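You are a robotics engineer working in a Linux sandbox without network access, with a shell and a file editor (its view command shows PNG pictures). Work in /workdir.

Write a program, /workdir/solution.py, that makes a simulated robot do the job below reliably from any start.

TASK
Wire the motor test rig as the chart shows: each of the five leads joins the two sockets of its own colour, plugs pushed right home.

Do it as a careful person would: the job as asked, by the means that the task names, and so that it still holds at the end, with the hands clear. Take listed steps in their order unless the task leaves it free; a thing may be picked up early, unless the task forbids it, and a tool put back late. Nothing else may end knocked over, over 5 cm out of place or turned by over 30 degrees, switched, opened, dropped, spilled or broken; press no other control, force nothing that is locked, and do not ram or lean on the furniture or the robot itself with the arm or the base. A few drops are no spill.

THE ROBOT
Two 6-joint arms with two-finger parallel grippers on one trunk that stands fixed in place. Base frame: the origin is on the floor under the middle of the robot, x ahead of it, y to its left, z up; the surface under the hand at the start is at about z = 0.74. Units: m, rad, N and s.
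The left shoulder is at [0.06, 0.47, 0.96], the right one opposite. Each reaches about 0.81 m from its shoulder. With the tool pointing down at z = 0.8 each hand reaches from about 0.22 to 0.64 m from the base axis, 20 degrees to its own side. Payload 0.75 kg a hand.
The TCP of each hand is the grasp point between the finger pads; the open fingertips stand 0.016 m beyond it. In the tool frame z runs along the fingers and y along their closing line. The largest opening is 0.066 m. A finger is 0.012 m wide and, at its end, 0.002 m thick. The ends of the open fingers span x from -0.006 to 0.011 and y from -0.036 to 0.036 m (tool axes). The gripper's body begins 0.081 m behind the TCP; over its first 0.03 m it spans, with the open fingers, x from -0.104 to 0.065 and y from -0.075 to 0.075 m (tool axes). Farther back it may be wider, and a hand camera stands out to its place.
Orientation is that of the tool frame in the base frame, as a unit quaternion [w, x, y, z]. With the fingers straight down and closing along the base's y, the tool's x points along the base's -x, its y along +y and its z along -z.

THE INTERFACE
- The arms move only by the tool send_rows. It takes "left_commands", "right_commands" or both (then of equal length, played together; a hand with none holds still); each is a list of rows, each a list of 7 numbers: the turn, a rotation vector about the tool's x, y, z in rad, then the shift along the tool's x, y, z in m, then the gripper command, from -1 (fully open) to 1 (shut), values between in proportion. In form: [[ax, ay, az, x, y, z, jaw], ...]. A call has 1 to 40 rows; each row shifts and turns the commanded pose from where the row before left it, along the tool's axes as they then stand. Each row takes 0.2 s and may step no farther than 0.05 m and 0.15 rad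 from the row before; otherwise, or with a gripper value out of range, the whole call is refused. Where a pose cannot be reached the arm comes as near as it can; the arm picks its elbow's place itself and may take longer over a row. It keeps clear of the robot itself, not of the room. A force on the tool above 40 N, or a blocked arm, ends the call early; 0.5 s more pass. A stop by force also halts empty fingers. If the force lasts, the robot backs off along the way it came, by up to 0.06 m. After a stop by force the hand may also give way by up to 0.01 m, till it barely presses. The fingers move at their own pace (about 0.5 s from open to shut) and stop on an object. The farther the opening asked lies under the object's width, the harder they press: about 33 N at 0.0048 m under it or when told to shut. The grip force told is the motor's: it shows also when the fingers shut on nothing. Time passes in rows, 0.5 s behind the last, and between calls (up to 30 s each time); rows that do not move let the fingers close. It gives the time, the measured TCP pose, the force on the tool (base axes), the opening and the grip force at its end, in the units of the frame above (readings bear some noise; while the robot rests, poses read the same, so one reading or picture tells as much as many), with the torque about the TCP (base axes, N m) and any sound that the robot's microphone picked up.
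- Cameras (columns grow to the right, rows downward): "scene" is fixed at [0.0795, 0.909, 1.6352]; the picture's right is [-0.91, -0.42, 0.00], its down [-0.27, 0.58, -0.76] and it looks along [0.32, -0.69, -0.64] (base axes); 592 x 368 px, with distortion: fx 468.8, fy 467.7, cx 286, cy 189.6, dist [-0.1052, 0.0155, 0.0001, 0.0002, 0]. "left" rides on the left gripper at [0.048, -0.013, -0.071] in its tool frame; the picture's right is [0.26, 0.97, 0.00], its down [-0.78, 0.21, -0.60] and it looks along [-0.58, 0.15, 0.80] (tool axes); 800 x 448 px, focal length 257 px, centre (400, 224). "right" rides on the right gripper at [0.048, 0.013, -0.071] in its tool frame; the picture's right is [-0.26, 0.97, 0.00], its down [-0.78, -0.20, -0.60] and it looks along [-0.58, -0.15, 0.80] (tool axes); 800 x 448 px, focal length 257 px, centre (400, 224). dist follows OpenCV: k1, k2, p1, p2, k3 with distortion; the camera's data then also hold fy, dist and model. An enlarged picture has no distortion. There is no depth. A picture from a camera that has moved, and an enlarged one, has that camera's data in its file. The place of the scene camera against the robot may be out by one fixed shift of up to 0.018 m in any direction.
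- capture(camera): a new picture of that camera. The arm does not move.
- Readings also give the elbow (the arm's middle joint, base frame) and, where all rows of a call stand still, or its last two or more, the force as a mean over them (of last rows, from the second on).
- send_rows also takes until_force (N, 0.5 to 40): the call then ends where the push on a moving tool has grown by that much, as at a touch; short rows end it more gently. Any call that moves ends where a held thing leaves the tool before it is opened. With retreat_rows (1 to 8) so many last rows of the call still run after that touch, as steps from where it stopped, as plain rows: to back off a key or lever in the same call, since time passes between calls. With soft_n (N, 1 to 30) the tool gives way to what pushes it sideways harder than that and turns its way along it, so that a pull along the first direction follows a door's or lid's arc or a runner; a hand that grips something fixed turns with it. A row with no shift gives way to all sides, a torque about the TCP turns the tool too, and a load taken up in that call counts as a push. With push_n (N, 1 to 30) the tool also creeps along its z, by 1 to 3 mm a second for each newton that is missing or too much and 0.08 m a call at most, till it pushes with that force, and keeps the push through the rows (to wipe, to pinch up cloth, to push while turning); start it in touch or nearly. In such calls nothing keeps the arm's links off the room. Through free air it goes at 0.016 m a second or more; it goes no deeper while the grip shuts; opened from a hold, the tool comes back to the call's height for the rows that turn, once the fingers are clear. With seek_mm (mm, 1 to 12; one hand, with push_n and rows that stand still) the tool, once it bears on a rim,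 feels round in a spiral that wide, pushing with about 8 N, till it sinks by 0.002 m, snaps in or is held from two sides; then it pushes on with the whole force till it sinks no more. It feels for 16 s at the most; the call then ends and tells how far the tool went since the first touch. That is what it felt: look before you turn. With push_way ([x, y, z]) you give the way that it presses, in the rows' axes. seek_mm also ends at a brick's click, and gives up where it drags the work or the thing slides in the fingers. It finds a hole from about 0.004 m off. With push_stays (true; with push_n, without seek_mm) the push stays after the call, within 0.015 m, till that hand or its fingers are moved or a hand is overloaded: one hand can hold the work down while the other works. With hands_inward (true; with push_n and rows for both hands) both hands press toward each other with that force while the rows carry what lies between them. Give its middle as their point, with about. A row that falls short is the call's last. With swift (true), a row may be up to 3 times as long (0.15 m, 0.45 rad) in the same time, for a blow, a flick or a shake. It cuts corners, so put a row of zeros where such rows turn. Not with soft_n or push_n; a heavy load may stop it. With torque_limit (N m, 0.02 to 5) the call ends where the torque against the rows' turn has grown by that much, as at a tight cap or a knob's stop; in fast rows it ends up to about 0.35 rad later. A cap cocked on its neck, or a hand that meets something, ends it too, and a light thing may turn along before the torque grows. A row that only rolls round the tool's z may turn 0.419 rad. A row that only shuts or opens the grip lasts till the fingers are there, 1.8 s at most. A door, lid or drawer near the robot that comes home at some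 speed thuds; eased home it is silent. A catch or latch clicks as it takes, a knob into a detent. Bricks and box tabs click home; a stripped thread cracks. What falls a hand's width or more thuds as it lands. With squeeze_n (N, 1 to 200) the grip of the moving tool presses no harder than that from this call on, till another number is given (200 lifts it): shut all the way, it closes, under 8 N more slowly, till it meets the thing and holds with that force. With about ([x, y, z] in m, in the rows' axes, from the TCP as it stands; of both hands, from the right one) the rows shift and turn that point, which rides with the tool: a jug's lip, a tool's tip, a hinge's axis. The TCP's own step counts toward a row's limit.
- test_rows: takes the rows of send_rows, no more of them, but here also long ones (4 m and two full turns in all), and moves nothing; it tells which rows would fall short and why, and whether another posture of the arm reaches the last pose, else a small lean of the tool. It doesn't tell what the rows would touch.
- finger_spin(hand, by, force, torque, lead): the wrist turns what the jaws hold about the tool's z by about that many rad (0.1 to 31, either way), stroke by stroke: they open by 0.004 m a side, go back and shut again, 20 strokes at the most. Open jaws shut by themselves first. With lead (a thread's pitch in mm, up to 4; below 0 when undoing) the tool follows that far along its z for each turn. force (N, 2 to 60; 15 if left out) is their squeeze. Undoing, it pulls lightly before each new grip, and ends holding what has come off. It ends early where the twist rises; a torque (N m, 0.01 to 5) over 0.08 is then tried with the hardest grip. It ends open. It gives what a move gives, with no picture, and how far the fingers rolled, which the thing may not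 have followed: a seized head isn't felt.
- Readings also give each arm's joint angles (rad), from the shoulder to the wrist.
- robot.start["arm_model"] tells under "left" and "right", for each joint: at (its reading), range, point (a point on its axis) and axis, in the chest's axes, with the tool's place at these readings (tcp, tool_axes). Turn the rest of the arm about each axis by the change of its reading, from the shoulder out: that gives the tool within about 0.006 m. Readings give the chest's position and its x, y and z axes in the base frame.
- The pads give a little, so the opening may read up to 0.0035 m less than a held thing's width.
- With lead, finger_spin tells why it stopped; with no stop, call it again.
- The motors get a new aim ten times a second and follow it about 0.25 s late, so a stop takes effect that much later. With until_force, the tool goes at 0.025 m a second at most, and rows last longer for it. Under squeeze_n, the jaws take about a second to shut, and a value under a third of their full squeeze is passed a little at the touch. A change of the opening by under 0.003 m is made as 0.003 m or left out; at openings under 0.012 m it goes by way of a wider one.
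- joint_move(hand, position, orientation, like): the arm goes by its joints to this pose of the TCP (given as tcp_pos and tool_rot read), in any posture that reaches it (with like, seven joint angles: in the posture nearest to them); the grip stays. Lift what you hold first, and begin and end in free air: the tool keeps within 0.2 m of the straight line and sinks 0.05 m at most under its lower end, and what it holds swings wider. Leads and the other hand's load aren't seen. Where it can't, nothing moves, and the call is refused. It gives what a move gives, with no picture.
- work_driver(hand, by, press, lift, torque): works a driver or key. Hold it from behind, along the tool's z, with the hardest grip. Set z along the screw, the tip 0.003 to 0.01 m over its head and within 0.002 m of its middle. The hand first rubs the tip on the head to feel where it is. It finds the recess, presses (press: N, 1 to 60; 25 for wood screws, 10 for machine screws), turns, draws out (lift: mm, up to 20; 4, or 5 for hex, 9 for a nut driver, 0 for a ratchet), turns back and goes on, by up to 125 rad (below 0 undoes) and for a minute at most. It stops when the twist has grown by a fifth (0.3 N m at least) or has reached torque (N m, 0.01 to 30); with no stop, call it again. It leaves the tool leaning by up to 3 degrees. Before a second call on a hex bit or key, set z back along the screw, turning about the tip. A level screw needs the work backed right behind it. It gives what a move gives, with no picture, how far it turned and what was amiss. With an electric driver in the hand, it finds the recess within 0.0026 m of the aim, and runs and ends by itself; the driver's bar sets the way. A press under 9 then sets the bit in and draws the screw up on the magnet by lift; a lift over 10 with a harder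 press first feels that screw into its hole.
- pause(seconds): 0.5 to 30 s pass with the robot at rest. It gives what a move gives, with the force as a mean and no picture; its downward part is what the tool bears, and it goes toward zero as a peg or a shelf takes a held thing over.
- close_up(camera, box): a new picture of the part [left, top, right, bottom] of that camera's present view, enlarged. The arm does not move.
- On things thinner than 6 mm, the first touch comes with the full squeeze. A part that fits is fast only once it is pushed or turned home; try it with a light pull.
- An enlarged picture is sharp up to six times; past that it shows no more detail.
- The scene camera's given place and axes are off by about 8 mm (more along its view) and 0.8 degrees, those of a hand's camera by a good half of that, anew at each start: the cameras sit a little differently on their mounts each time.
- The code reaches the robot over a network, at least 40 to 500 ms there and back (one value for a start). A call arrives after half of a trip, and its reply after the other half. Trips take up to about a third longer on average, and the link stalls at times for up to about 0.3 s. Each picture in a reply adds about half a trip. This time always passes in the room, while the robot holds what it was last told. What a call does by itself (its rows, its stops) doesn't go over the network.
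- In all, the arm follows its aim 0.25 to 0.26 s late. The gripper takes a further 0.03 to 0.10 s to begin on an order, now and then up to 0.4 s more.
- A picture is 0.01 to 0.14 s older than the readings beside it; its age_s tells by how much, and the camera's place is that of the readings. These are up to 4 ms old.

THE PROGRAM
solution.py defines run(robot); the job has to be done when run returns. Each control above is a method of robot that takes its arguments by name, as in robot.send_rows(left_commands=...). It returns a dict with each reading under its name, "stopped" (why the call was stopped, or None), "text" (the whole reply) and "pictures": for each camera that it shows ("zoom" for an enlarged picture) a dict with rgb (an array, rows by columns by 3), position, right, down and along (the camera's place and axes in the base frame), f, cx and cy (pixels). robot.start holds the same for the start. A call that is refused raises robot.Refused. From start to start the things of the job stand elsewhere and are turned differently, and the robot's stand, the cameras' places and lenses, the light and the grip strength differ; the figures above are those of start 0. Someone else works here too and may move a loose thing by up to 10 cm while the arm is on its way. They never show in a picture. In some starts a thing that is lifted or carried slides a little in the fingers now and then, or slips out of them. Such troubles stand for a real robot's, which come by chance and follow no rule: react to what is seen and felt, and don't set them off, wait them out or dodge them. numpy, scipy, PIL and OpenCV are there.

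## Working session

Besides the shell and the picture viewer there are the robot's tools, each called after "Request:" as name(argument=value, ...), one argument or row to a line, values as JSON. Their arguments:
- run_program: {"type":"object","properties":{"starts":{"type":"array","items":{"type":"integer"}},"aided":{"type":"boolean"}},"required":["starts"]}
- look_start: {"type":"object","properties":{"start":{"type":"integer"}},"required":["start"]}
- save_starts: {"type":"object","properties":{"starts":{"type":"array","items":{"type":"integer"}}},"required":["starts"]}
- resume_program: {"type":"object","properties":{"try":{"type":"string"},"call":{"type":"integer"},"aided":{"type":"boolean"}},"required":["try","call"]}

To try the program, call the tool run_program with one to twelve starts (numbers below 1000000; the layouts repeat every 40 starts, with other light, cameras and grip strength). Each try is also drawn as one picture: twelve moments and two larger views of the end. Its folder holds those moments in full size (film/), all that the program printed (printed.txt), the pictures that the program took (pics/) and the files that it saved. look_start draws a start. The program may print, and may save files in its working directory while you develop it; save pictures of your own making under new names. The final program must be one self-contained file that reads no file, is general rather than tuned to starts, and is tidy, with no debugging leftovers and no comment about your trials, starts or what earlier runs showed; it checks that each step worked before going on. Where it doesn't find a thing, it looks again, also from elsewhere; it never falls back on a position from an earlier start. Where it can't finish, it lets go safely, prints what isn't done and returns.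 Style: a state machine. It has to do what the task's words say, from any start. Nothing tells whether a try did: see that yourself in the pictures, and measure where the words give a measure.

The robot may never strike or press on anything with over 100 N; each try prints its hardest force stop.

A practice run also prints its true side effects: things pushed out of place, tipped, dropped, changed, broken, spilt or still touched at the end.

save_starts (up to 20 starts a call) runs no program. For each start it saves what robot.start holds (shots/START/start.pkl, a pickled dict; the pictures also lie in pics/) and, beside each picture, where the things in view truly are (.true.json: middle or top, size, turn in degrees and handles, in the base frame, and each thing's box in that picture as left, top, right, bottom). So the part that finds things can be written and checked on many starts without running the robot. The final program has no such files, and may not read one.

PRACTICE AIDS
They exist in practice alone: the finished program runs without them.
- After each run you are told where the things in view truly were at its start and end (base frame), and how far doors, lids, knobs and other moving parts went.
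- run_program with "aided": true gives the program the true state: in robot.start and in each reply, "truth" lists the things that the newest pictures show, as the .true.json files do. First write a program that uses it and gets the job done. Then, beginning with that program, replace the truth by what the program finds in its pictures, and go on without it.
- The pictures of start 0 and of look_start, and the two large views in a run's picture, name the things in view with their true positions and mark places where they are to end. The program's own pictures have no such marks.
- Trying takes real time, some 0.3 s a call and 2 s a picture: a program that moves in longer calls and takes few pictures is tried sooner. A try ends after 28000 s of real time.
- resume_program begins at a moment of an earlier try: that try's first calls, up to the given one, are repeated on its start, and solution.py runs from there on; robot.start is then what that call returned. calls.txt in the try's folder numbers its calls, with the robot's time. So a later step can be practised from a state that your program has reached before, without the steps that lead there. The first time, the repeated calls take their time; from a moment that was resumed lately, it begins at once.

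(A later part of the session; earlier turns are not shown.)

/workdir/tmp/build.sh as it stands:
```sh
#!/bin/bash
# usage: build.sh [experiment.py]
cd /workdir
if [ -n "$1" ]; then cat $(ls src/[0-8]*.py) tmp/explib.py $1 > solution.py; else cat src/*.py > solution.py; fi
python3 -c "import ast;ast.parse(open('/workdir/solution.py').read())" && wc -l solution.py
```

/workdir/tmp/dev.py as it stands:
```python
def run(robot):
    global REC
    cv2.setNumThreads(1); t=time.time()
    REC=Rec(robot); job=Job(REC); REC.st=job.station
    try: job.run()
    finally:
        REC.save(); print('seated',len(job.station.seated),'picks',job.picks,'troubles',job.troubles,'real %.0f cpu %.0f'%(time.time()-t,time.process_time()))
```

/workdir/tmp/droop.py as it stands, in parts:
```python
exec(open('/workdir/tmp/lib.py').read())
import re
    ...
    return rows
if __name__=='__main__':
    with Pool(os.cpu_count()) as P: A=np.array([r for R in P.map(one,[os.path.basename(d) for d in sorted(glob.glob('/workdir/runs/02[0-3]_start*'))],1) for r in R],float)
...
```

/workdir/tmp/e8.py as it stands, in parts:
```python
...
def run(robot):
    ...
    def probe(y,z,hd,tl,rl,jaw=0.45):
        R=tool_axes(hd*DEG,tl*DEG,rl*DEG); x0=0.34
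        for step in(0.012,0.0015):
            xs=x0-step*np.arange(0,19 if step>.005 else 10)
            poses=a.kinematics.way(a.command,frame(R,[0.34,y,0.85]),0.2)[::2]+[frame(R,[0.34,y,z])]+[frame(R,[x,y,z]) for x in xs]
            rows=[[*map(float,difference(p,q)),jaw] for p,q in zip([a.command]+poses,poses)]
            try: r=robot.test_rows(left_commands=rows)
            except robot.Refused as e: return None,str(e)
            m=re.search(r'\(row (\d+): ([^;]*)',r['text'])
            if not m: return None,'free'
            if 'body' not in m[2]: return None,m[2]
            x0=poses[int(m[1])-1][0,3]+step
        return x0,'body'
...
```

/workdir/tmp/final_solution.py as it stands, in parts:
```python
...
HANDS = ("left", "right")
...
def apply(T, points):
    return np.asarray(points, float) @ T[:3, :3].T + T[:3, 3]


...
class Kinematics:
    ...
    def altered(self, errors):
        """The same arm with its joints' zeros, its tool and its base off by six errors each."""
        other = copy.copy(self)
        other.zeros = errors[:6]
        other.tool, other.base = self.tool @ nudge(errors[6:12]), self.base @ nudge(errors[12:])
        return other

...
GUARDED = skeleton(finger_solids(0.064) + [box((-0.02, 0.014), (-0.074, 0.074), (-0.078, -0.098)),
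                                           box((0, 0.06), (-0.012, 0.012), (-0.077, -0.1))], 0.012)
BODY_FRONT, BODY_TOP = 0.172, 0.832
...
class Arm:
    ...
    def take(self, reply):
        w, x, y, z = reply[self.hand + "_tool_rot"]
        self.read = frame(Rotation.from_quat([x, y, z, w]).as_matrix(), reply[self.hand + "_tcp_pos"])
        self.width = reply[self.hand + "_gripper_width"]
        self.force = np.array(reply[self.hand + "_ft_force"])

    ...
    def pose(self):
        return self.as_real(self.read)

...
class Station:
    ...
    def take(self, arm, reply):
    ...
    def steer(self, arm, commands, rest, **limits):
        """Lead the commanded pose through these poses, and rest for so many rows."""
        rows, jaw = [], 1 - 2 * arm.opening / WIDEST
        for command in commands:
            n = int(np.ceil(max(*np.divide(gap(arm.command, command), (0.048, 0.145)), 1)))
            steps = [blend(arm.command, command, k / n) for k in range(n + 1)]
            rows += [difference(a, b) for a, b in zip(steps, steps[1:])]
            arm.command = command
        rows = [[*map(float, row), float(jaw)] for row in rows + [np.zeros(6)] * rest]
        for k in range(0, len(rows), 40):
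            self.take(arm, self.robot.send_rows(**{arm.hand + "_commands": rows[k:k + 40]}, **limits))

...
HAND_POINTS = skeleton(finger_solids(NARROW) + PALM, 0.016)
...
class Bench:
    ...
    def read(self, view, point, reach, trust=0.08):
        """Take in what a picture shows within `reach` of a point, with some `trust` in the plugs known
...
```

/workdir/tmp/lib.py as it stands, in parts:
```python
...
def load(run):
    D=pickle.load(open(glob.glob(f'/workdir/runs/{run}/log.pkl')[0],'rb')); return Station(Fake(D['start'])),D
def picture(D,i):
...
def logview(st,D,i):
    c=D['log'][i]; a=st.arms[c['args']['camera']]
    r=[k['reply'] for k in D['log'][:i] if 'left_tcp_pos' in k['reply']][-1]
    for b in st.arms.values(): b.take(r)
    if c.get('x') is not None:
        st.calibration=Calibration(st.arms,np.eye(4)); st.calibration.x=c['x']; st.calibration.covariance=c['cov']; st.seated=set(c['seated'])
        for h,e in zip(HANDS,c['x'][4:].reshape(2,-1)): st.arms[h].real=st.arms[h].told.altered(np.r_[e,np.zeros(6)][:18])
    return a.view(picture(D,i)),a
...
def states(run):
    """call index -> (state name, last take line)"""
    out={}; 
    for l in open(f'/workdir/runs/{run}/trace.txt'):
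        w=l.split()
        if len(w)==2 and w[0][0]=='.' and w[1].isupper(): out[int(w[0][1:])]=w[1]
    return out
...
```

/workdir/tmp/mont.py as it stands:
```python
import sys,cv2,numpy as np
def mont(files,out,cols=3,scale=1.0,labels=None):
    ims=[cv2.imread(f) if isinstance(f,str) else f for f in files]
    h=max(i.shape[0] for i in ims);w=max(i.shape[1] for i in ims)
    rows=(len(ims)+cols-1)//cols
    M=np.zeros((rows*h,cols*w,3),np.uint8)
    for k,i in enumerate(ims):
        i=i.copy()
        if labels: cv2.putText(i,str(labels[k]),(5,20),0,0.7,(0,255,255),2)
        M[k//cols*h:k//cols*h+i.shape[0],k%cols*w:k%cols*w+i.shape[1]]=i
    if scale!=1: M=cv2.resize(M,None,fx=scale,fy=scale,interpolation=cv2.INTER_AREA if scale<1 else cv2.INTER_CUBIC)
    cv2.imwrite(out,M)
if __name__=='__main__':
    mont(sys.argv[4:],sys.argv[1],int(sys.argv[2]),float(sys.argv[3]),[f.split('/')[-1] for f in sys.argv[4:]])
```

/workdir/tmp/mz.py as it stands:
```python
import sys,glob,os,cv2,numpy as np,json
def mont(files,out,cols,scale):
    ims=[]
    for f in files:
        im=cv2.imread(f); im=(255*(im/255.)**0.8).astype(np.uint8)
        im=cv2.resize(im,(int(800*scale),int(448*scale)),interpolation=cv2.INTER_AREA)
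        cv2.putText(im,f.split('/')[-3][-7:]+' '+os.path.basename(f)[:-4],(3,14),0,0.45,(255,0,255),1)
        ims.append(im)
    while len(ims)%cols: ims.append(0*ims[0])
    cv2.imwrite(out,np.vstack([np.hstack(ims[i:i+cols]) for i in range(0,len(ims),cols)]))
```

Request:
run_program(
  starts=[4000,4003,4006,4009,4012,4015,4018,4021,4024,4027,4030,4033],
)

```text
start 4000: the program ran to its end; ended at 929 s after 554 calls; force stops 0; side effects: none; picture: runs/028_start4000/film.png
truly, at the start (base frame, m): blue lead middle [0.299, 0.099, 0.742]; blue plug middle [0.285, 0.267, 0.745], turned 6.0 degrees; blue plug middle [0.314, -0.07, 0.745], turned 5.0 degrees; red lead middle [0.344, 0.046, 0.742]; red plug middle [0.325, 0.214, 0.745], turned -180.0 degrees; red plug middle [0.363, -0.122, 0.745], turned -10.0 degrees; green lead middle [0.431, -0.106, 0.742]; green plug middle [0.422, 0.063, 0.745], turned -177.0 degrees; green plug middle [0.44, -0.274, 0.745], turned 4.0 degrees; black lead middle [0.453, 0.155, 0.742]; black plug middle [0.4, 0.315, 0.745], turned -162.0 degrees; black plug middle [0.508, -0.005, 0.745], turned 20.0 degrees; yellow lead middle [0.435, 0.052, 0.742]; yellow plug middle [0.404, 0.218, 0.745], turned -171.0 degrees; yellow plug middle [0.466, -0.114, 0.745], turned 47.0 degrees; scrap tray middle [0.5, -0.425, 0.751], turned -90.0 degrees
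truly, at the end (base frame, m): blue lead middle [0.476, -0.063, 0.773]; blue plug middle [0.534, 0.065, 0.778], turned -89.0 degrees; blue plug middle [0.534, -0.186, 0.778], turned -98.0 degrees; red lead middle [0.45, 0.188, 0.766]; red plug middle [0.534, 0.271, 0.778], turned -79.0 degrees; red plug middle [0.534, 0.106, 0.778], turned 91.0 degrees; green lead middle [0.453, -0.065, 0.759]; green plug middle [0.534, -0.017, 0.778], turned 89.0 degrees; green plug middle [0.534, -0.145, 0.778], turned 92.0 degrees; black lead middle [0.443, 0.185, 0.763]; black plug middle [0.534, 0.23, 0.778], turned -90.0 degrees; black plug middle [0.534, 0.147, 0.778], turned -90.0 degrees; yellow lead middle [0.453, -0.025, 0.76]; yellow plug middle [0.534, 0.024, 0.778], turned -89.0 degrees; yellow plug middle [0.534, -0.104, 0.778], turned -91.0 degrees; clutch nut middle [0.36, -0.52, 0.746], turned -90.0 degrees

start 4003: the program ran to its end; ended at 1380 s after 707 calls; force stops 0; side effects: none; picture: runs/028_start4003/film.png
truly, at the start (base frame, m): blue lead middle [0.271, -0.007, 0.742]; blue plug middle [0.293, 0.161, 0.745], turned -7.0 degrees; blue plug middle [0.25, -0.174, 0.745], turned -72.0 degrees; red lead middle [0.331, 0.078, 0.742]; red plug middle [0.342, 0.247, 0.745], turned 170.0 degrees; red plug middle [0.32, -0.091, 0.745], turned -2.0 degrees; green lead middle [0.483, -0.15, 0.742]; green plug middle [0.485, 0.019, 0.745], turned 180.0 degrees; green plug middle [0.482, -0.319, 0.745], turned 1.0 degrees; black lead middle [0.415, 0.098, 0.742]; black plug middle [0.432, 0.266, 0.745], turned 176.0 degrees; black plug middle [0.398, -0.071, 0.745], turned -1.0 degrees; yellow lead middle [0.423, -0.068,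 0.743]; yellow plug middle [0.404, 0.1, 0.746], turned -71.0 degrees; yellow plug middle [0.438, -0.237, 0.745], turned 13.0 degrees; wiring chart middle [0.695, -0.018, 0.873], turned -89.0 degrees
truly, at the end (base frame, m): blue lead middle [0.425, -0.112, 0.775]; blue plug middle [0.484, 0.015, 0.778], turned -90.0 degrees; blue plug middle [0.484, -0.236, 0.778], turned -90.0 degrees; red lead middle [0.403, 0.127, 0.759]; red plug middle [0.484, 0.22, 0.778], turned 89.0 degrees; red plug middle [0.484, 0.056, 0.778], turned 90.0 degrees; green lead middle [0.399, -0.127, 0.76]; green plug middle [0.484, -0.067, 0.778], turned -90.0 degrees; green plug middle [0.484, -0.195, 0.778], turned -90.0 degrees; black lead middle [0.424, 0.106, 0.76]; black plug middle [0.484, 0.179, 0.778], turned 86.0 degrees; black plug middle [0.484, 0.097, 0.778], turned 74.0 degrees; yellow lead middle [0.395, -0.086, 0.765]; yellow plug middle [0.484, -0.026, 0.778], turned -89.0 degrees; yellow plug middle [0.484, -0.154, 0.778], turned -90.0 degrees; clutch nut middle [0.31, -0.57, 0.746], turned -90.0 degrees
lift: stopped in row 6 (left hand): the held thing left the tool; the commanded pose is now the measured one

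start 4006: the program ran to its end; ended at 874 s after 567 calls; force stops 0; side effects: none; picture: runs/028_start4006/film.png
truly, at the start (base frame, m): blue lead middle [0.267, -0.185, 0.742]; blue plug middle [0.276, -0.016, 0.745], turned -3.0 degrees; blue plug middle [0.258, -0.353, 0.745], turned -3.0 degrees; red lead middle [0.319, -0.165, 0.742]; red plug middle [0.308, 0.003, 0.745], turned 178.0 degrees; red plug middle [0.331, -0.334, 0.745], turned 6.0 degrees; green lead middle [0.439, -0.233, 0.743]; green plug middle [0.476, -0.068, 0.746], turned -40.0 degrees; green plug middle [0.403, -0.398, 0.745], turned 168.0 degrees; black lead middle [0.421, -0.041, 0.742]; black plug middle [0.464, 0.122, 0.745], turned 165.0 degrees; black plug middle [0.38, -0.205, 0.745], turned -14.0 degrees; yellow lead middle [0.467, -0.154, 0.742]; yellow plug middle [0.459, 0.014, 0.745], turned -179.0 degrees; yellow plug middle [0.476, -0.323, 0.745], turned 5.0 degrees; wiring chart middle [0.697, -0.102, 0.873], turned -89.0 degrees
truly, at the end (base frame, m): blue lead middle [0.426, -0.213, 0.775]; blue plug middle [0.484, -0.085, 0.778], turned 88.0 degrees; blue plug middle [0.484, -0.336, 0.778], turned -93.0 degrees; red lead middle [0.399, 0.037, 0.765]; red plug middle [0.484, 0.121, 0.778], turned -93.0 degrees; red plug middle [0.484, -0.044, 0.778], turned -91.0 degrees; green lead middle [0.436, -0.264, 0.768]; green plug middle [0.484, -0.295, 0.778], turned -90.0 degrees; green plug middle [0.484, -0.167, 0.778], turned -162.0 degrees; black lead middle [0.396, 0.034, 0.761]; black plug middle [0.484, 0.08, 0.778], turned -88.0 degrees; black plug middle [0.484, -0.003, 0.778], turned -89.0 degrees; yellow lead middle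 [0.401, -0.197, 0.758]; yellow plug middle [0.484, -0.126, 0.778], turned -90.0 degrees; scrap tray middle [0.45, -0.575, 0.751], turned -90.0 degrees; clutch nut middle [0.31, -0.67, 0.746], turned -90.0 degrees

start 4009: the program ran to its end; ended at 897 s after 541 calls; force stops 0; side effects: none; picture: runs/028_start4009/film.png
truly, at the start (base frame, m): blue lead middle [0.253, -0.02, 0.742]; blue plug middle [0.239, 0.149, 0.745], turned 5.0 degrees; blue plug middle [0.267, -0.188, 0.745], turned 5.0 degrees; red lead middle [0.428, -0.202, 0.742]; red plug middle [0.457, -0.035, 0.745], turned 164.0 degrees; red plug middle [0.399, -0.368, 0.745], turned -8.0 degrees; green lead middle [0.332, -0.154, 0.743]; green plug middle [0.351, 0.014, 0.746], turned -29.0 degrees; green plug middle [0.315, -0.322, 0.745], turned 175.0 degrees; black lead middle [0.355, -0.08, 0.742]; black plug middle [0.331, 0.087, 0.745], turned -174.0 degrees; black plug middle [0.381, -0.247, 0.745], turned 9.0 degrees; yellow lead middle [0.401, -0.038, 0.742]; yellow plug middle [0.381, 0.13, 0.745], turned -175.0 degrees; yellow plug middle [0.422, -0.205, 0.745], turned 8.0 degrees; scrap tray middle [0.45, -0.575, 0.751], turned -90.0 degrees
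truly, at the end (base frame, m): blue lead middle [0.427, -0.213, 0.775]; blue plug middle [0.484, -0.085, 0.778], turned -61.0 degrees; blue plug middle [0.484, -0.336, 0.778], turned 90.0 degrees; red lead middle [0.402, 0.039, 0.763]; red plug middle [0.484, 0.12, 0.778], turned -71.0 degrees; red plug middle [0.484, -0.044, 0.778], turned -87.0 degrees; green lead middle [0.397, -0.227, 0.762]; green plug middle [0.484, -0.167, 0.778], turned -132.0 degrees; green plug middle [0.484, -0.295, 0.778], turned 90.0 degrees; black lead middle [0.396, 0.036, 0.758]; black plug middle [0.484, 0.08, 0.778], turned -88.0 degrees; black plug middle [0.484, -0.003, 0.778], turned -89.0 degrees; yellow lead middle [0.398, -0.19, 0.759]; yellow plug middle [0.484, -0.126, 0.778], turned 91.0 degrees; yellow plug middle [0.484, -0.254, 0.778], turned -121.0 degrees; scrap tray middle [0.45, -0.575, 0.751], turned -90.0 degrees

start 4012: the program ran to its end; ended at 991 s after 622 calls; force stops 0; side effects: none; picture: runs/028_start4012/film.png
truly, at the start (base frame, m): blue lead middle [0.302, 0.027, 0.744]; blue plug middle [0.377, 0.175, 0.746], turned -45.0 degrees; blue plug middle [0.277, -0.137, 0.745], turned 180.0 degrees; red lead middle [0.349, 0.225, 0.742]; red plug middle [0.369, 0.393, 0.745], turned 174.0 degrees; red plug middle [0.33, 0.057, 0.745], turned 29.0 degrees; green lead middle [0.31, 0.115, 0.742]; green plug middle [0.277, 0.281, 0.745], turned -167.0 degrees; green plug middle [0.345, -0.05, 0.745], turned 11.0 degrees; black lead middle [0.375, 0.091, 0.742]; black plug middle [0.357, 0.259, 0.745], turned -169.0 degrees; black plug middle [0.396, -0.077, 0.745], turned -22.0 degrees; yellow lead middle [0.434,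 0.051, 0.742]; yellow plug middle [0.428, 0.219, 0.745], turned -180.0 degrees; yellow plug middle [0.442, -0.119, 0.745], turned 3.0 degrees; scrap tray middle [0.45, -0.375, 0.751], turned -90.0 degrees
truly, at the end (base frame, m): blue lead middle [0.45, -0.024, 0.778]; blue plug middle [0.484, 0.115, 0.778], turned -44.0 degrees; blue plug middle [0.484, -0.136, 0.778], turned -88.0 degrees; red lead middle [0.399, 0.239, 0.771]; red plug middle [0.484, 0.321, 0.778], turned 89.0 degrees; red plug middle [0.484, 0.156, 0.778], turned -91.0 degrees; green lead middle [0.396, -0.038, 0.78]; green plug middle [0.484, 0.033, 0.778], turned -91.0 degrees; green plug middle [0.484, -0.095, 0.778], turned 154.0 degrees; black lead middle [0.392, 0.239, 0.766]; black plug middle [0.484, 0.28, 0.778], turned 90.0 degrees; black plug middle [0.484, 0.197, 0.778], turned 90.0 degrees; yellow lead middle [0.398, 0.011, 0.76]; yellow plug middle [0.484, 0.074, 0.778], turned -82.0 degrees; yellow plug middle [0.484, -0.054, 0.778], turned -93.0 degrees; clutch nut middle [0.31, -0.47, 0.746], turned -90.0 degrees

start 4015: the program ran to its end; ended at 941 s after 555 calls; force stops 0; side effects: none; picture: runs/028_start4015/film.png
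truly, at the start (base frame, m): blue lead middle [0.374, -0.071, 0.742]; blue plug middle [0.329, 0.092, 0.745], turned 16.0 degrees; blue plug middle [0.419, -0.234, 0.745], turned 15.0 degrees; red lead middle [0.501, 0.154, 0.743]; red plug middle [0.456, 0.316, 0.745], turned -166.0 degrees; red plug middle [0.539, -0.01, 0.746], turned 8.0 degrees; green lead middle [0.387, 0.082, 0.742]; green plug middle [0.379, 0.251, 0.745], turned -177.0 degrees; green plug middle [0.396, -0.087, 0.745], turned 4.0 degrees; black lead middle [0.433, 0.028, 0.742]; black plug middle [0.431, 0.197, 0.745], turned 180.0 degrees; black plug middle [0.436, -0.141, 0.745], turned 2.0 degrees; yellow lead middle [0.51, 0.087, 0.743]; yellow plug middle [0.528, 0.253, 0.745], turned -179.0 degrees; yellow plug middle [0.473, -0.077, 0.745], turned -4.0 degrees
truly, at the end (base frame, m): blue lead middle [0.476, -0.063, 0.775]; blue plug middle [0.534, 0.065, 0.778], turned -90.0 degrees; blue plug middle [0.534, -0.186, 0.778], turned -77.0 degrees; red lead middle [0.451, 0.188, 0.764]; red plug middle [0.534, 0.271, 0.778], turned 90.0 degrees; red plug middle [0.534, 0.106, 0.778], turned 90.0 degrees; green lead middle [0.447, -0.078, 0.759]; green plug middle [0.534, -0.017, 0.778], turned -90.0 degrees; green plug middle [0.534, -0.145, 0.778], turned -90.0 degrees; black lead middle [0.444, 0.188, 0.765]; black plug middle [0.534, 0.23, 0.778], turned 80.0 degrees; black plug middle [0.534, 0.147, 0.778], turned -99.0 degrees; yellow lead middle [0.456, -0.019, 0.761]; yellow plug middle [0.534, 0.024, 0.778], turned -90.0 degrees; yellow plug middle [0.534, -0.104, 0.778], turned -90.0 degrees; clutch nut middle [0.36, -0.52, 0.746], turned -90.0 degrees

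start 4018: the program ran to its end; ended at 1011 s after 554 calls; force stops 0; side effects: none; picture: runs/028_start4018/film.png
truly, at the start (base frame, m): blue lead middle [0.324, 0.004, 0.742]; blue plug middle [0.343, 0.172, 0.745], turned -6.0 degrees; blue plug middle [0.306, -0.164, 0.745], turned -6.0 degrees; red lead middle [0.411, 0.073, 0.742]; red plug middle [0.463, 0.234, 0.745], turned 145.0 degrees; red plug middle [0.377, -0.093, 0.745], turned 121.0 degrees; green lead middle [0.408, -0.141, 0.742]; green plug middle [0.407, 0.028, 0.745], turned 179.0 degrees; green plug middle [0.41, -0.31, 0.745], turned 2.0 degrees; black lead middle [0.461, -0.149, 0.742]; black plug middle [0.44, 0.018, 0.745], turned -173.0 degrees; black plug middle [0.484, -0.317, 0.745], turned 7.0 degrees; yellow lead middle [0.501, 0.016, 0.742]; yellow plug middle [0.521, 0.183, 0.745], turned 168.0 degrees; yellow plug middle [0.487, -0.153, 0.745], turned -4.0 degrees; scrap tray middle [0.5, -0.525, 0.751], turned -90.0 degrees
truly, at the end (base frame, m): blue lead middle [0.479, -0.165, 0.775]; blue plug middle [0.534, -0.035, 0.778], turned -89.0 degrees; blue plug middle [0.534, -0.286, 0.778], turned 86.0 degrees; red lead middle [0.449, 0.087, 0.767]; red plug middle [0.534, 0.17, 0.778], turned 70.0 degrees; red plug middle [0.534, 0.006, 0.778], turned 90.0 degrees; green lead middle [0.447, -0.18, 0.761]; green plug middle [0.534, -0.117, 0.778], turned 111.0 degrees; green plug middle [0.534, -0.245, 0.778], turned 90.0 degrees; black lead middle [0.445, 0.088, 0.762]; black plug middle [0.534, 0.13, 0.778], turned 90.0 degrees; black plug middle [0.534, 0.047, 0.778], turned 90.0 degrees; yellow lead middle [0.448, -0.138, 0.759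]; yellow plug middle [0.534, -0.076, 0.778], turned 90.0 degrees; yellow plug middle [0.534, -0.204, 0.778], turned 94.0 degrees; clutch nut middle [0.36, -0.62, 0.746], turned -90.0 degrees
lift: stopped in row 5 (right hand): the held thing left the tool; the commanded pose is now the measured one

start 4021: the program ran to its end; ended at 1468 s after 758 calls; force stops 0; side effects: none; picture: runs/028_start4021/film.png
truly, at the start (base frame, m): blue lead middle [0.338, -0.198, 0.742]; blue plug middle [0.322, -0.031, 0.745], turned -8.0 degrees; blue plug middle [0.359, -0.365, 0.745], turned -8.0 degrees; red lead middle [0.345, -0.126, 0.744]; red plug middle [0.369, 0.041, 0.745], turned -160.0 degrees; red plug middle [0.326, -0.292, 0.745], turned -28.0 degrees; green lead middle [0.439, 0.014, 0.745]; green plug middle [0.494, 0.174, 0.745], turned 161.0 degrees; green plug middle [0.406, -0.151, 0.745], turned -10.0 degrees; black lead middle [0.474, 0.029, 0.742]; black plug middle [0.438, 0.192, 0.745], turned -167.0 degrees; black plug middle [0.511, -0.136, 0.745], turned 9.0 degrees; yellow lead middle [0.531, -0.126, 0.743]; yellow plug middle [0.514, 0.044, 0.745], turned 167.0 degrees; yellow plug middle [0.514, -0.294, 0.745], turned 11.0 degrees; scrap tray middle [0.5, -0.525, 0.751], turned -90.0 degrees
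truly, at the end (base frame, m): blue lead middle [0.479, -0.161, 0.775]; blue plug middle [0.534, -0.035, 0.778], turned 90.0 degrees; blue plug middle [0.534, -0.286, 0.778], turned 90.0 degrees; red lead middle [0.452, 0.087, 0.761]; red plug middle [0.534, 0.171, 0.778], turned -51.0 degrees; red plug middle [0.534, 0.006, 0.778], turned 89.0 degrees; green lead middle [0.45, -0.175, 0.762]; green plug middle [0.534, -0.117, 0.778], turned -90.0 degrees; green plug middle [0.534, -0.245, 0.778], turned 100.0 degrees; black lead middle [0.452, 0.089, 0.765]; black plug middle [0.534, 0.047, 0.778], turned -90.0 degrees; black plug middle [0.534, 0.129, 0.778], turned 89.0 degrees; yellow lead middle [0.445, -0.136, 0.758]; yellow plug middle [0.534, -0.076, 0.778], turned 91.0 degrees; yellow plug middle [0.534, -0.204, 0.778], turned 90.0 degrees; clutch nut middle [0.36, -0.62, 0.746], turned -90.0 degrees

start 4024: the program ran to its end; ended at 1273 s after 673 calls; force stops 0; side effects: none; picture: runs/028_start4024/film.png
truly, at the start (base frame, m): blue lead middle [0.355, -0.103, 0.742]; blue plug middle [0.305, 0.059, 0.745], turned 18.0 degrees; blue plug middle [0.404, -0.265, 0.745], turned 16.0 degrees; red lead middle [0.384, 0.128, 0.742]; red plug middle [0.397, 0.296, 0.745], turned -158.0 degrees; red plug middle [0.373, -0.039, 0.745], turned -11.0 degrees; green lead middle [0.395, -0.01, 0.742]; green plug middle [0.391, 0.158, 0.745], turned -176.0 degrees; green plug middle [0.384, -0.178, 0.745], turned 0.0 degrees; black lead middle [0.516, 0.19, 0.742]; black plug middle [0.51, 0.358, 0.745], turned -179.0 degrees; black plug middle [0.524, 0.021, 0.745], turned 3.0 degrees; yellow lead middle [0.482, 0.062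, 0.742]; yellow plug middle [0.474, 0.23, 0.745], turned -179.0 degrees; yellow plug middle [0.492, -0.107, 0.745], turned 58.0 degrees
truly, at the end (base frame, m): blue lead middle [0.487, -0.059, 0.785]; blue plug middle [0.534, -0.186, 0.778], turned -91.0 degrees; blue plug middle [0.534, 0.065, 0.778], turned 88.0 degrees; red lead middle [0.449, 0.188, 0.77]; red plug middle [0.534, 0.271, 0.778], turned 54.0 degrees; red plug middle [0.534, 0.106, 0.778], turned 93.0 degrees; green lead middle [0.447, -0.072, 0.762]; green plug middle [0.534, -0.017, 0.778], turned -90.0 degrees; green plug middle [0.534, -0.145, 0.778], turned -93.0 degrees; black lead middle [0.443, 0.18, 0.766]; black plug middle [0.534, 0.23, 0.778], turned 90.0 degrees; black plug middle [0.534, 0.147, 0.778], turned 90.0 degrees; yellow lead middle [0.451, -0.025, 0.761]; yellow plug middle [0.534, 0.024, 0.778], turned -90.0 degrees; yellow plug middle [0.534, -0.104, 0.778], turned -91.0 degrees; clutch nut middle [0.36, -0.52, 0.746], turned -90.0 degrees

start 4027: the program ran to its end; ended at 1448 s after 749 calls; force stops 2, the hardest at 40 N; side effects: none; picture: runs/028_start4027/film.png
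truly, at the start (base frame, m): blue lead middle [0.209, -0.076, 0.742]; blue plug middle [0.219, 0.092, 0.745], turned -3.0 degrees; blue plug middle [0.198, -0.245, 0.745], turned -4.0 degrees; red lead middle [0.251, 0.056, 0.742]; red plug middle [0.224, 0.223, 0.745], turned -177.0 degrees; red plug middle [0.278, -0.111, 0.745], turned 11.0 degrees; green lead middle [0.391, -0.156, 0.742]; green plug middle [0.417, 0.011, 0.745], turned 173.0 degrees; green plug middle [0.366, -0.323, 0.745], turned -6.0 degrees; black lead middle [0.375, 0.022, 0.743]; black plug middle [0.344, 0.188, 0.745], turned -170.0 degrees; black plug middle [0.407, -0.144, 0.746], turned -79.0 degrees; yellow lead middle [0.335, -0.078, 0.743]; yellow plug middle [0.387, 0.082, 0.746], turned -101.0 degrees; yellow plug middle [0.283, -0.239, 0.745], turned -16.0 degrees; wiring chart middle [0.645, -0.086, 0.873], turned -90.0 degrees
truly, at the end (base frame, m): blue lead middle [0.375, -0.163, 0.775]; blue plug middle [0.434, -0.035, 0.778], turned -89.0 degrees; blue plug middle [0.434, -0.286, 0.778], turned -90.0 degrees; red lead middle [0.351, 0.086, 0.762]; red plug middle [0.434, 0.171, 0.778], turned -88.0 degrees; red plug middle [0.434, 0.006, 0.778], turned 89.0 degrees; green lead middle [0.385, -0.201, 0.78]; green plug middle [0.434, -0.117, 0.778], turned -64.0 degrees; green plug middle [0.434, -0.245, 0.778], turned 93.0 degrees; black lead middle [0.348, 0.077, 0.764]; black plug middle [0.434, 0.129, 0.778], turned -87.0 degrees; black plug middle [0.434, 0.047, 0.778], turned -91.0 degrees; yellow lead middle [0.347, -0.136, 0.76]; yellow plug middle [0.434, -0.076, 0.778], turned -90.0 degrees; yellow plug middle [0.434, -0.204, 0.778], turned 32.0 degrees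; scrap tray middle [0.4, -0.525, 0.751], turned -90.0 degrees
fetch: stopped in row 2 (left hand): the force on the tool passed its limit at 40 N (the readings are from after the stop) (hand on the robot's body); the commanded pose is now the measured one
fetch: stopped in row 1 (right hand): the force on the tool passed its limit at 40 N (the readings are from after the stop); the commanded pose is now the measured one

start 4030: the program ran to its end; ended at 1092 s after 572 calls; force stops 0; side effects: none; picture: runs/028_start4030/film.png
truly, at the start (base frame, m): blue lead middle [0.258, -0.149, 0.743]; blue plug middle [0.249, 0.019, 0.746], turned -85.0 degrees; blue plug middle [0.265, -0.318, 0.745], turned -161.0 degrees; red lead middle [0.264, 0.043, 0.743]; red plug middle [0.266, 0.212, 0.745], turned -168.0 degrees; red plug middle [0.263, -0.125, 0.746], turned -89.0 degrees; green lead middle [0.312, -0.144, 0.742]; green plug middle [0.313, 0.025, 0.745], turned 180.0 degrees; green plug middle [0.312, -0.313, 0.745], turned 1.0 degrees; black lead middle [0.339, 0.002, 0.742]; black plug middle [0.345, 0.171, 0.745], turned 177.0 degrees; black plug middle [0.334, -0.167, 0.745], turned 10.0 degrees; yellow lead middle [0.397, 0.017, 0.742]; yellow plug middle [0.379, 0.185, 0.745], turned -175.0 degrees; yellow plug middle [0.416, -0.151, 0.745], turned 7.0 degrees; wiring chart middle [0.645, -0.01, 0.873], turned -90.0 degrees
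truly, at the end (base frame, m): blue lead middle [0.374, -0.109, 0.772]; blue plug middle [0.434, 0.015, 0.778], turned 90.0 degrees; blue plug middle [0.434, -0.235, 0.778], turned 90.0 degrees; red lead middle [0.35, 0.137, 0.769]; red plug middle [0.434, 0.221, 0.778], turned 90.0 degrees; red plug middle [0.434, 0.056, 0.778], turned 91.0 degrees; green lead middle [0.366, -0.104, 0.771]; green plug middle [0.434, -0.067, 0.778], turned -35.0 degrees; green plug middle [0.434, -0.195, 0.778], turned 90.0 degrees; black lead middle [0.35, 0.139, 0.76]; black plug middle [0.434, 0.18, 0.778], turned 68.0 degrees; black plug middle [0.434, 0.097, 0.778], turned -90.0 degrees; yellow lead middle [0.348, -0.088, 0.757]; yellow plug middle [0.434, -0.026, 0.778], turned -89.0 degrees; yellow plug middle [0.434, -0.154, 0.778], turned 103.0 degrees; scrap tray middle [0.4, -0.475, 0.751], turned -90.0 degrees

start 4033: the program ran to its end; ended at 1138 s after 646 calls; force stops 0; side effects: none; picture: runs/028_start4033/film.png
truly, at the start (base frame, m): blue lead middle [0.296, -0.085, 0.742]; blue plug middle [0.292, 0.084, 0.745], turned 4.0 degrees; blue plug middle [0.301, -0.254, 0.745], turned 1.0 degrees; red lead middle [0.304, 0.041, 0.742]; red plug middle [0.28, 0.209, 0.745], turned 173.0 degrees; red plug middle [0.312, -0.128, 0.745], turned 65.0 degrees; green lead middle [0.473, -0.038, 0.742]; green plug middle [0.489, 0.13, 0.745], turned 178.0 degrees; green plug middle [0.458, -0.206, 0.745], turned -5.0 degrees; black lead middle [0.438, 0.067, 0.743]; black plug middle [0.403, 0.233, 0.745], turned -175.0 degrees; black plug middle [0.483, -0.096, 0.746], turned -20.0 degrees; yellow lead middle [0.431, -0.023, 0.743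]; yellow plug middle [0.439, 0.145, 0.746], turned -92.0 degrees; yellow plug middle [0.425, -0.193, 0.745], turned 2.0 degrees; wiring chart middle [0.695, -0.009, 0.873], turned -90.0 degrees
truly, at the end (base frame, m): blue lead middle [0.428, -0.113, 0.773]; blue plug middle [0.484, 0.015, 0.778], turned 92.0 degrees; blue plug middle [0.484, -0.236, 0.778], turned 90.0 degrees; red lead middle [0.398, 0.137, 0.772]; red plug middle [0.484, 0.221, 0.778], turned -94.0 degrees; red plug middle [0.484, 0.056, 0.778], turned 87.0 degrees; green lead middle [0.399, -0.123, 0.768]; green plug middle [0.484, -0.067, 0.778], turned 93.0 degrees; green plug middle [0.484, -0.195, 0.778], turned -89.0 degrees; black lead middle [0.392, 0.142, 0.765]; black plug middle [0.484, 0.18, 0.778], turned 90.0 degrees; black plug middle [0.484, 0.097, 0.778], turned 90.0 degrees; yellow lead middle [0.398, -0.087, 0.757]; yellow plug middle [0.484, -0.026, 0.778], turned 89.0 degrees; yellow plug middle [0.484, -0.154, 0.778], turned -90.0 degrees; clutch nut middle [0.31, -0.57, 0.746], turned -90.0 degrees
```

```bash
cd /workdir && python3 - <<'EOF'
exec(open('/workdir/tmp/mz.py').read())
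d='/workdir/runs/028_start4027/'
calls=[l.split() for l in open(d+'calls.txt')]
j=[int(c[0]) for c in calls if c[3]=='joint_move']; print(j,[c[1] for c in calls if c[3]=='joint_move'])
pc=[int(c[0]) for c in calls if c[3] in('capture','close_up')]
fs=sorted(glob.glob(d+'pics/*.png'),key=lambda f:int(os.path.basename(f).split('_')[0]))[3:]
sel=[]
for jj in j:
    i=max(n for n,c in enumerate(pc) if c<jj); print(pc[i-3:i+2],[' '.join(c[:2]) for c in calls[pc[i]-1:jj]])
    for f in fs[i-2:i+1]: print('   ',os.path.basename(f),json.load(open(f[:-4]+'.json'))['position'])
    sel+=fs[i-2:i+1]
fs=sorted(glob.glob('/workdir/runs/028_start4006/pics/*zoom.png'),key=lambda f:int(os.path.basename(f).split('_')[0]))
sel+=fs[-5:-2]
mont(sel,'/workdir/tmp/o.png',3,0.5)
print(os.listdir(d+'film'))
EOF
```

```text
[73, 536] ['197.4', '1125.7']
[56, 59, 61, 63, 75] ['63 173.9', '64 179.6', '65 185.8', '66 186.9', '67 188.0', '68 189.1', '69 190.3', '70 191.4', '71 192.7', '72 195.0', '73 197.4']
    080_zoom.png [0.1696, -0.2387, 0.9561]
    082_zoom.png [0.1715, -0.1546, 0.9501]
    084_zoom.png [0.1829, 0.028, 0.9486]
[514, 516, 518, 521, 538] ['521 1101.0', '522 1106.9', '523 1108.0', '524 1109.2', '525 1110.3', '526 1111.4', '527 1112.5', '528 1113.7', '529 1114.6', '530 1115.9', '531 1117.0', '532 1118.2', '533 1119.3', '534 1121.0', '535 1123.3', '536 1125.7']
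    569_zoom.png [0.1634, 0.3913, 0.9668]
    571_zoom.png [0.3644, 0.3939, 0.962]
    574_zoom.png [0.2501, -0.2696, 0.9515]
['04_233s.png', '10_1258s.png', '01_45s.png', '08_853s.png', '03_156s.png', '00_0s.png', '07_658s.png', '05_347s.png', '06_476s.png', '02_97s.png', '09_1070s.png', '11_1448s.png']
```

View /workdir/tmp/o.png

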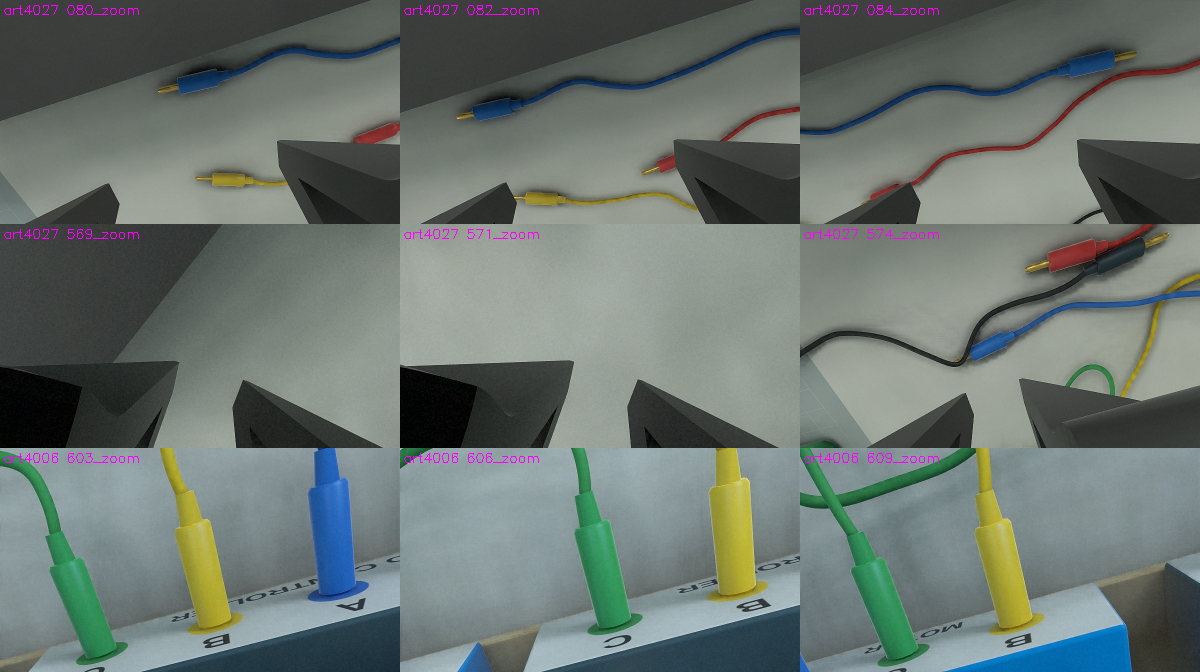

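```bash
cd /workdir && cp solution.py tmp/solution_028.py && tmp/build.sh tmp/dev.py && grep -l "robot's body" runs/0[12]*/printed.txt | tr '\n' ' '; grep -h "^fetch\|^take\|^lift\|^let_go\|^lay_down\|^search\|^scan\|^choose" runs/02[0-7]*/printed.txt | cut -c1-110 | sed 's/row [0-9]* ([a-z]* hand)//' | sort | uniq -c
```

```text
2036 solution.py
runs/012_start4/printed.txt runs/028_start4027/printed.txt       2 fetch: stopped in : the arm was blocked; the commanded pose is now the measured one
      2 fetch: stopped in : the force on the tool changed by as much as was asked; the commanded po
      6 fetch: stopped in : the force on the tool changed by as much as was asked; the commanded pos
      2 fetch: stopped in : the force on the tool changed by as much as was asked; the commanded pose
      1 fetch: stopped in : the force on the tool passed its limit at 40 N (the readings are from a
      2 fetch: stopped in : the force on the tool passed its limit at 40 N (the readings are from af
      1 fetch: stopped in : the force on the tool passed its limit at 40 N (the readings are from aft
      1 fetch: stopped in : the held thing left the tool; the commanded pose is now the measured one
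      1 lay_down: stopped in : the arm was blocked; the commanded pose is now the measured one
      3 lift: stopped in : the held thing left the tool; the commanded pose is now the measured one
      1 take: stopped in : the force on the tool passed its limit at 40 N (the readings are from aft
```

Request:
run_program(
  starts=[4027],
  aided=true,
)

```text
start 4027: the program ran to its end; ended at 1922 s after 963 calls; force stops 0; side effects: none; picture: runs/029_start4027/film.png
truly, at the start (base frame, m): blue lead middle [0.209, -0.076, 0.742]; blue plug middle [0.219, 0.092, 0.745], turned -3.0 degrees; blue plug middle [0.198, -0.245, 0.745], turned -4.0 degrees; red lead middle [0.251, 0.056, 0.742]; red plug middle [0.224, 0.223, 0.745], turned -177.0 degrees; red plug middle [0.278, -0.111, 0.745], turned 11.0 degrees; green lead middle [0.391, -0.156, 0.742]; green plug middle [0.417, 0.011, 0.745], turned 173.0 degrees; green plug middle [0.366, -0.323, 0.745], turned -6.0 degrees; black lead middle [0.375, 0.022, 0.743]; black plug middle [0.344, 0.188, 0.745], turned -170.0 degrees; black plug middle [0.407, -0.144, 0.746], turned -79.0 degrees; yellow lead middle [0.335, -0.078, 0.743]; yellow plug middle [0.387, 0.082, 0.746], turned -101.0 degrees; yellow plug middle [0.283, -0.239, 0.745], turned -16.0 degrees; wiring chart middle [0.645, -0.086, 0.873], turned -90.0 degrees
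truly, at the end (base frame, m): blue lead middle [0.377, -0.163, 0.776]; blue plug middle [0.434, -0.035, 0.778], turned -89.0 degrees; blue plug middle [0.434, -0.286, 0.778], turned -90.0 degrees; red lead middle [0.398, 0.11, 0.777]; red plug middle [0.434, 0.17, 0.778], turned 81.0 degrees; red plug middle [0.434, 0.006, 0.778], turned -90.0 degrees; green lead middle [0.36, -0.165, 0.756]; green plug middle [0.434, -0.117, 0.778], turned 89.0 degrees; green plug middle [0.434, -0.245, 0.778], turned -91.0 degrees; black lead middle [0.346, 0.094, 0.759]; black plug middle [0.434, 0.13, 0.778], turned -83.0 degrees; black plug middle [0.434, 0.047, 0.778], turned 106.0 degrees; yellow lead middle [0.356, -0.128, 0.756]; yellow plug middle [0.434, -0.076, 0.778], turned -86.0 degrees; yellow plug middle [0.434, -0.204, 0.778], turned -96.0 degrees; scrap tray middle [0.4, -0.525, 0.751], turned -90.0 degrees
lift: stopped in row 6 (right hand): the held thing left the tool; the commanded pose is now the measured one
fetch: stopped in row 13 (left hand): the force on the tool changed by as much as was asked; the commanded pose now lies on the row's line, as far along as the tool got
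seated 10 picks 25 troubles 2 real 1543 cpu 89
```

```bash
cd /workdir && cat > tmp/clear.py <<'EOF'
exec(open('/workdir/tmp/lib.py').read())
from multiprocessing import Pool
def cl(T,P):
    x,_,z=apply(T,P).T; v=x-BODY_FRONT+4*np.maximum(z-BODY_TOP,0); return v.min()*1000,P[v.argmin()]
def one(run):
    st,D=load(run); rows=[]; S=states(run); state=None; x=None
    for i,c in enumerate(D['log']):
        state=S.get(i,state)
        if c.get('x') is not None: x=c['x']
        if c['name']!='send_rows' or x is None or 'left_tcp_pos' not in c['reply']: continue
        h='left' if 'left_commands' in c['args'] else 'right'; a=st.arms[h]; a.take(c['reply'])
        a.real=a.told.altered(x[4:].reshape(2,-1)[HANDS.index(h)])
        if a.read[0,3]>0.33 or a.read[2,3]>0.85: continue
        real,p=cl(a.pose,HAND_POINTS); read,_=cl(a.read,GUARDED); rg,_=cl(a.pose,GUARDED)
        if min(real,read,rg)<6: rows.append((run,i,state,h,round(read),round(rg),round(real),(p*1000).round().astype(int).tolist(),a.force.round().astype(int).tolist(),(a.pose[:3,3]*1000).round().astype(int).tolist(),str(c['reply'].get('stopped'))[:20]))
    return rows
if __name__=='__main__':
    runs=[os.path.basename(d) for g in sys.argv[1:] for d in sorted(glob.glob('/workdir/runs/'+g)) if os.path.exists(d+'/log.pkl')]
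    with Pool(2) as P: R=P.map(one,runs,1)
    for rows in R:
        groups=[]
        for r in rows:
            if groups and r[1]-groups[-1][-1][1]<4: groups[-1].append(r)
            else: groups.append([r])
        for g in groups:
            r=min(g,key=lambda r:r[6]); print(*r[:10],'maxF',max(round(np.linalg.norm(q[8])) for q in g))
EOF
python3 tmp/clear.py '02[0-9]_start*' | sort -k7,7n | head -30; grep -n "pinch" runs/029_start4027/trace.txt | head -4
```

```text
021_start67 928 TAKE right 12 10 -33 [65, 75, -135] [-11, -1, 24] [289, -361, 760] maxF 26
021_start67 914 RECOVER right 20 17 -26 [65, 75, -135] [-1, 0, 4] [292, -359, 764] maxF 36
022_start66 122 LET_GO right 25 26 -26 [65, -75, -135] [0, 1, 1] [296, -370, 773] maxF 7
021_start66 147 FETCH right 20 27 -23 [65, -75, -122] [-3, -2, 5] [297, -369, 775] maxF 8
023_start146 121 FETCH right 25 27 -23 [65, -75, -122] [-3, -3, 4] [297, -369, 775] maxF 9
022_start106 121 FETCH right 25 29 -22 [65, -75, -122] [-1, -2, 4] [298, -367, 773] maxF 6
023_start90 493 FETCH right 28 2 -22 [65, 75, -108] [-2, -15, 17] [260, 166, 782] maxF 23
026_start66 121 FETCH right 27 29 -22 [65, -75, -122] [-2, -1, 4] [298, -368, 774] maxF 8
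021_start66 201 FETCH right 26 30 -20 [65, -75, -122] [-1, 1, 3] [298, -367, 776] maxF 8
021_start44 274 TAKE right 17 10 -17 [65, -75, -94] [-6, -15, 8] [265, -40, 757] maxF 18
026_start107 686 FETCH left 22 18 -16 [65, 75, -94] [-3, 9, 6] [268, -3, 756] maxF 11
022_start66 429 FETCH left 14 11 -15 [65, 75, -94] [2, -1, 3] [264, 300, 757] maxF 5
022_start106 609 TAKE right 13 13 -14 [65, -75, -81] [1, -6, 3] [259, 16, 762] maxF 7
020_start44 682 FETCH left 25 25 -13 [65, -75, -81] [0, 0, 3] [269, -2, 763] maxF 6
020_start67 550 TAKE left 20 11 -13 [65, -60, -81] [-3, 9, 8] [247, -82, 759] maxF 12
021_start66 1504 TAKE right 16 10 -13 [65, -75, -94] [0, 0, 3] [264, -46, 755] maxF 9
026_start107 751 FETCH left 21 18 -10 [65, 75, -94] [-2, 4, 4] [270, 153, 756] maxF 6
021_start47 380 FETCH right 28 15 -9 [65, 75, -94] [-3, -10, 4] [271, 107, 770] maxF 11
021_start60 266 LET_GO left 21 38 -9 [65, -75, -94] [0, -1, 3] [290, 16, 776] maxF 3
023_start147 393 TAKE right 28 29 -9 [65, -75, -108] [0, -1, 7] [288, -45, 757] maxF 10
023_start93 396 TAKE right 10 13 -9 [65, -75, -94] [-1, -9, 6] [268, 1, 759] maxF 14
029_start4027 644 LET_GO right 25 24 -9 [65, -75, -81] [0, -2, 3] [269, -221, 769] maxF 5
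020_start22 76 FETCH left 26 25 -8 [65, -75, -94] [-1, -1, 4] [289, 113, 775] maxF 4
021_start67 744 TAKE right 15 22 -7 [65, 75, -81] [-5, -10, 18] [261, -131, 758] maxF 21
023_start147 373 TAKE left 12 -1 -7 [65, -75, -81] [-3, 7, 7] [209, -93, 761] maxF 12
021_start66 475 TAKE left 30 30 -6 [65, -75, -108] [-1, 7, 6] [289, -33, 758] maxF 9
026_start44 375 TAKE right 40 38 -6 [65, 75, -108] [1, 0, 5] [297, 57, 758] maxF 7
026_start53 375 TAKE right 10 14 -6 [65, -75, -94] [-1, -3, 6] [269, -1, 759] maxF 15
021_start47 570 TAKE right 32 36 -5 [65, -75, -94] [-6, -5, 15] [289, -196, 758] maxF 17
021_start60 112 FETCH left 36 37 -4 [65, 75, -94] [2, -1, 4] [289, 377, 774] maxF 5
51:72   pinch left 215.1 3.4 heading -140 tilt 28 off -0.1 0.6 -0.9 w 0.0017 to 356.8 262.3
128:136   pinch right 385.4 -37.6 heading 85 tilt 15 off 1.2 -0.7 -1.4 w 0.0023 to 298.0 -302.5
318:339   pinch right 203.2 -73.3 heading -180 tilt 15 off 1.1 -0.1 0.2 w 0.0009 to 323.0 -217.3
365:392   pinch left 329.9 -43.2 heading -87 tilt 28 off -2.4 -0.2 -2.9 w 0.0016 to 327.8 261.8
```

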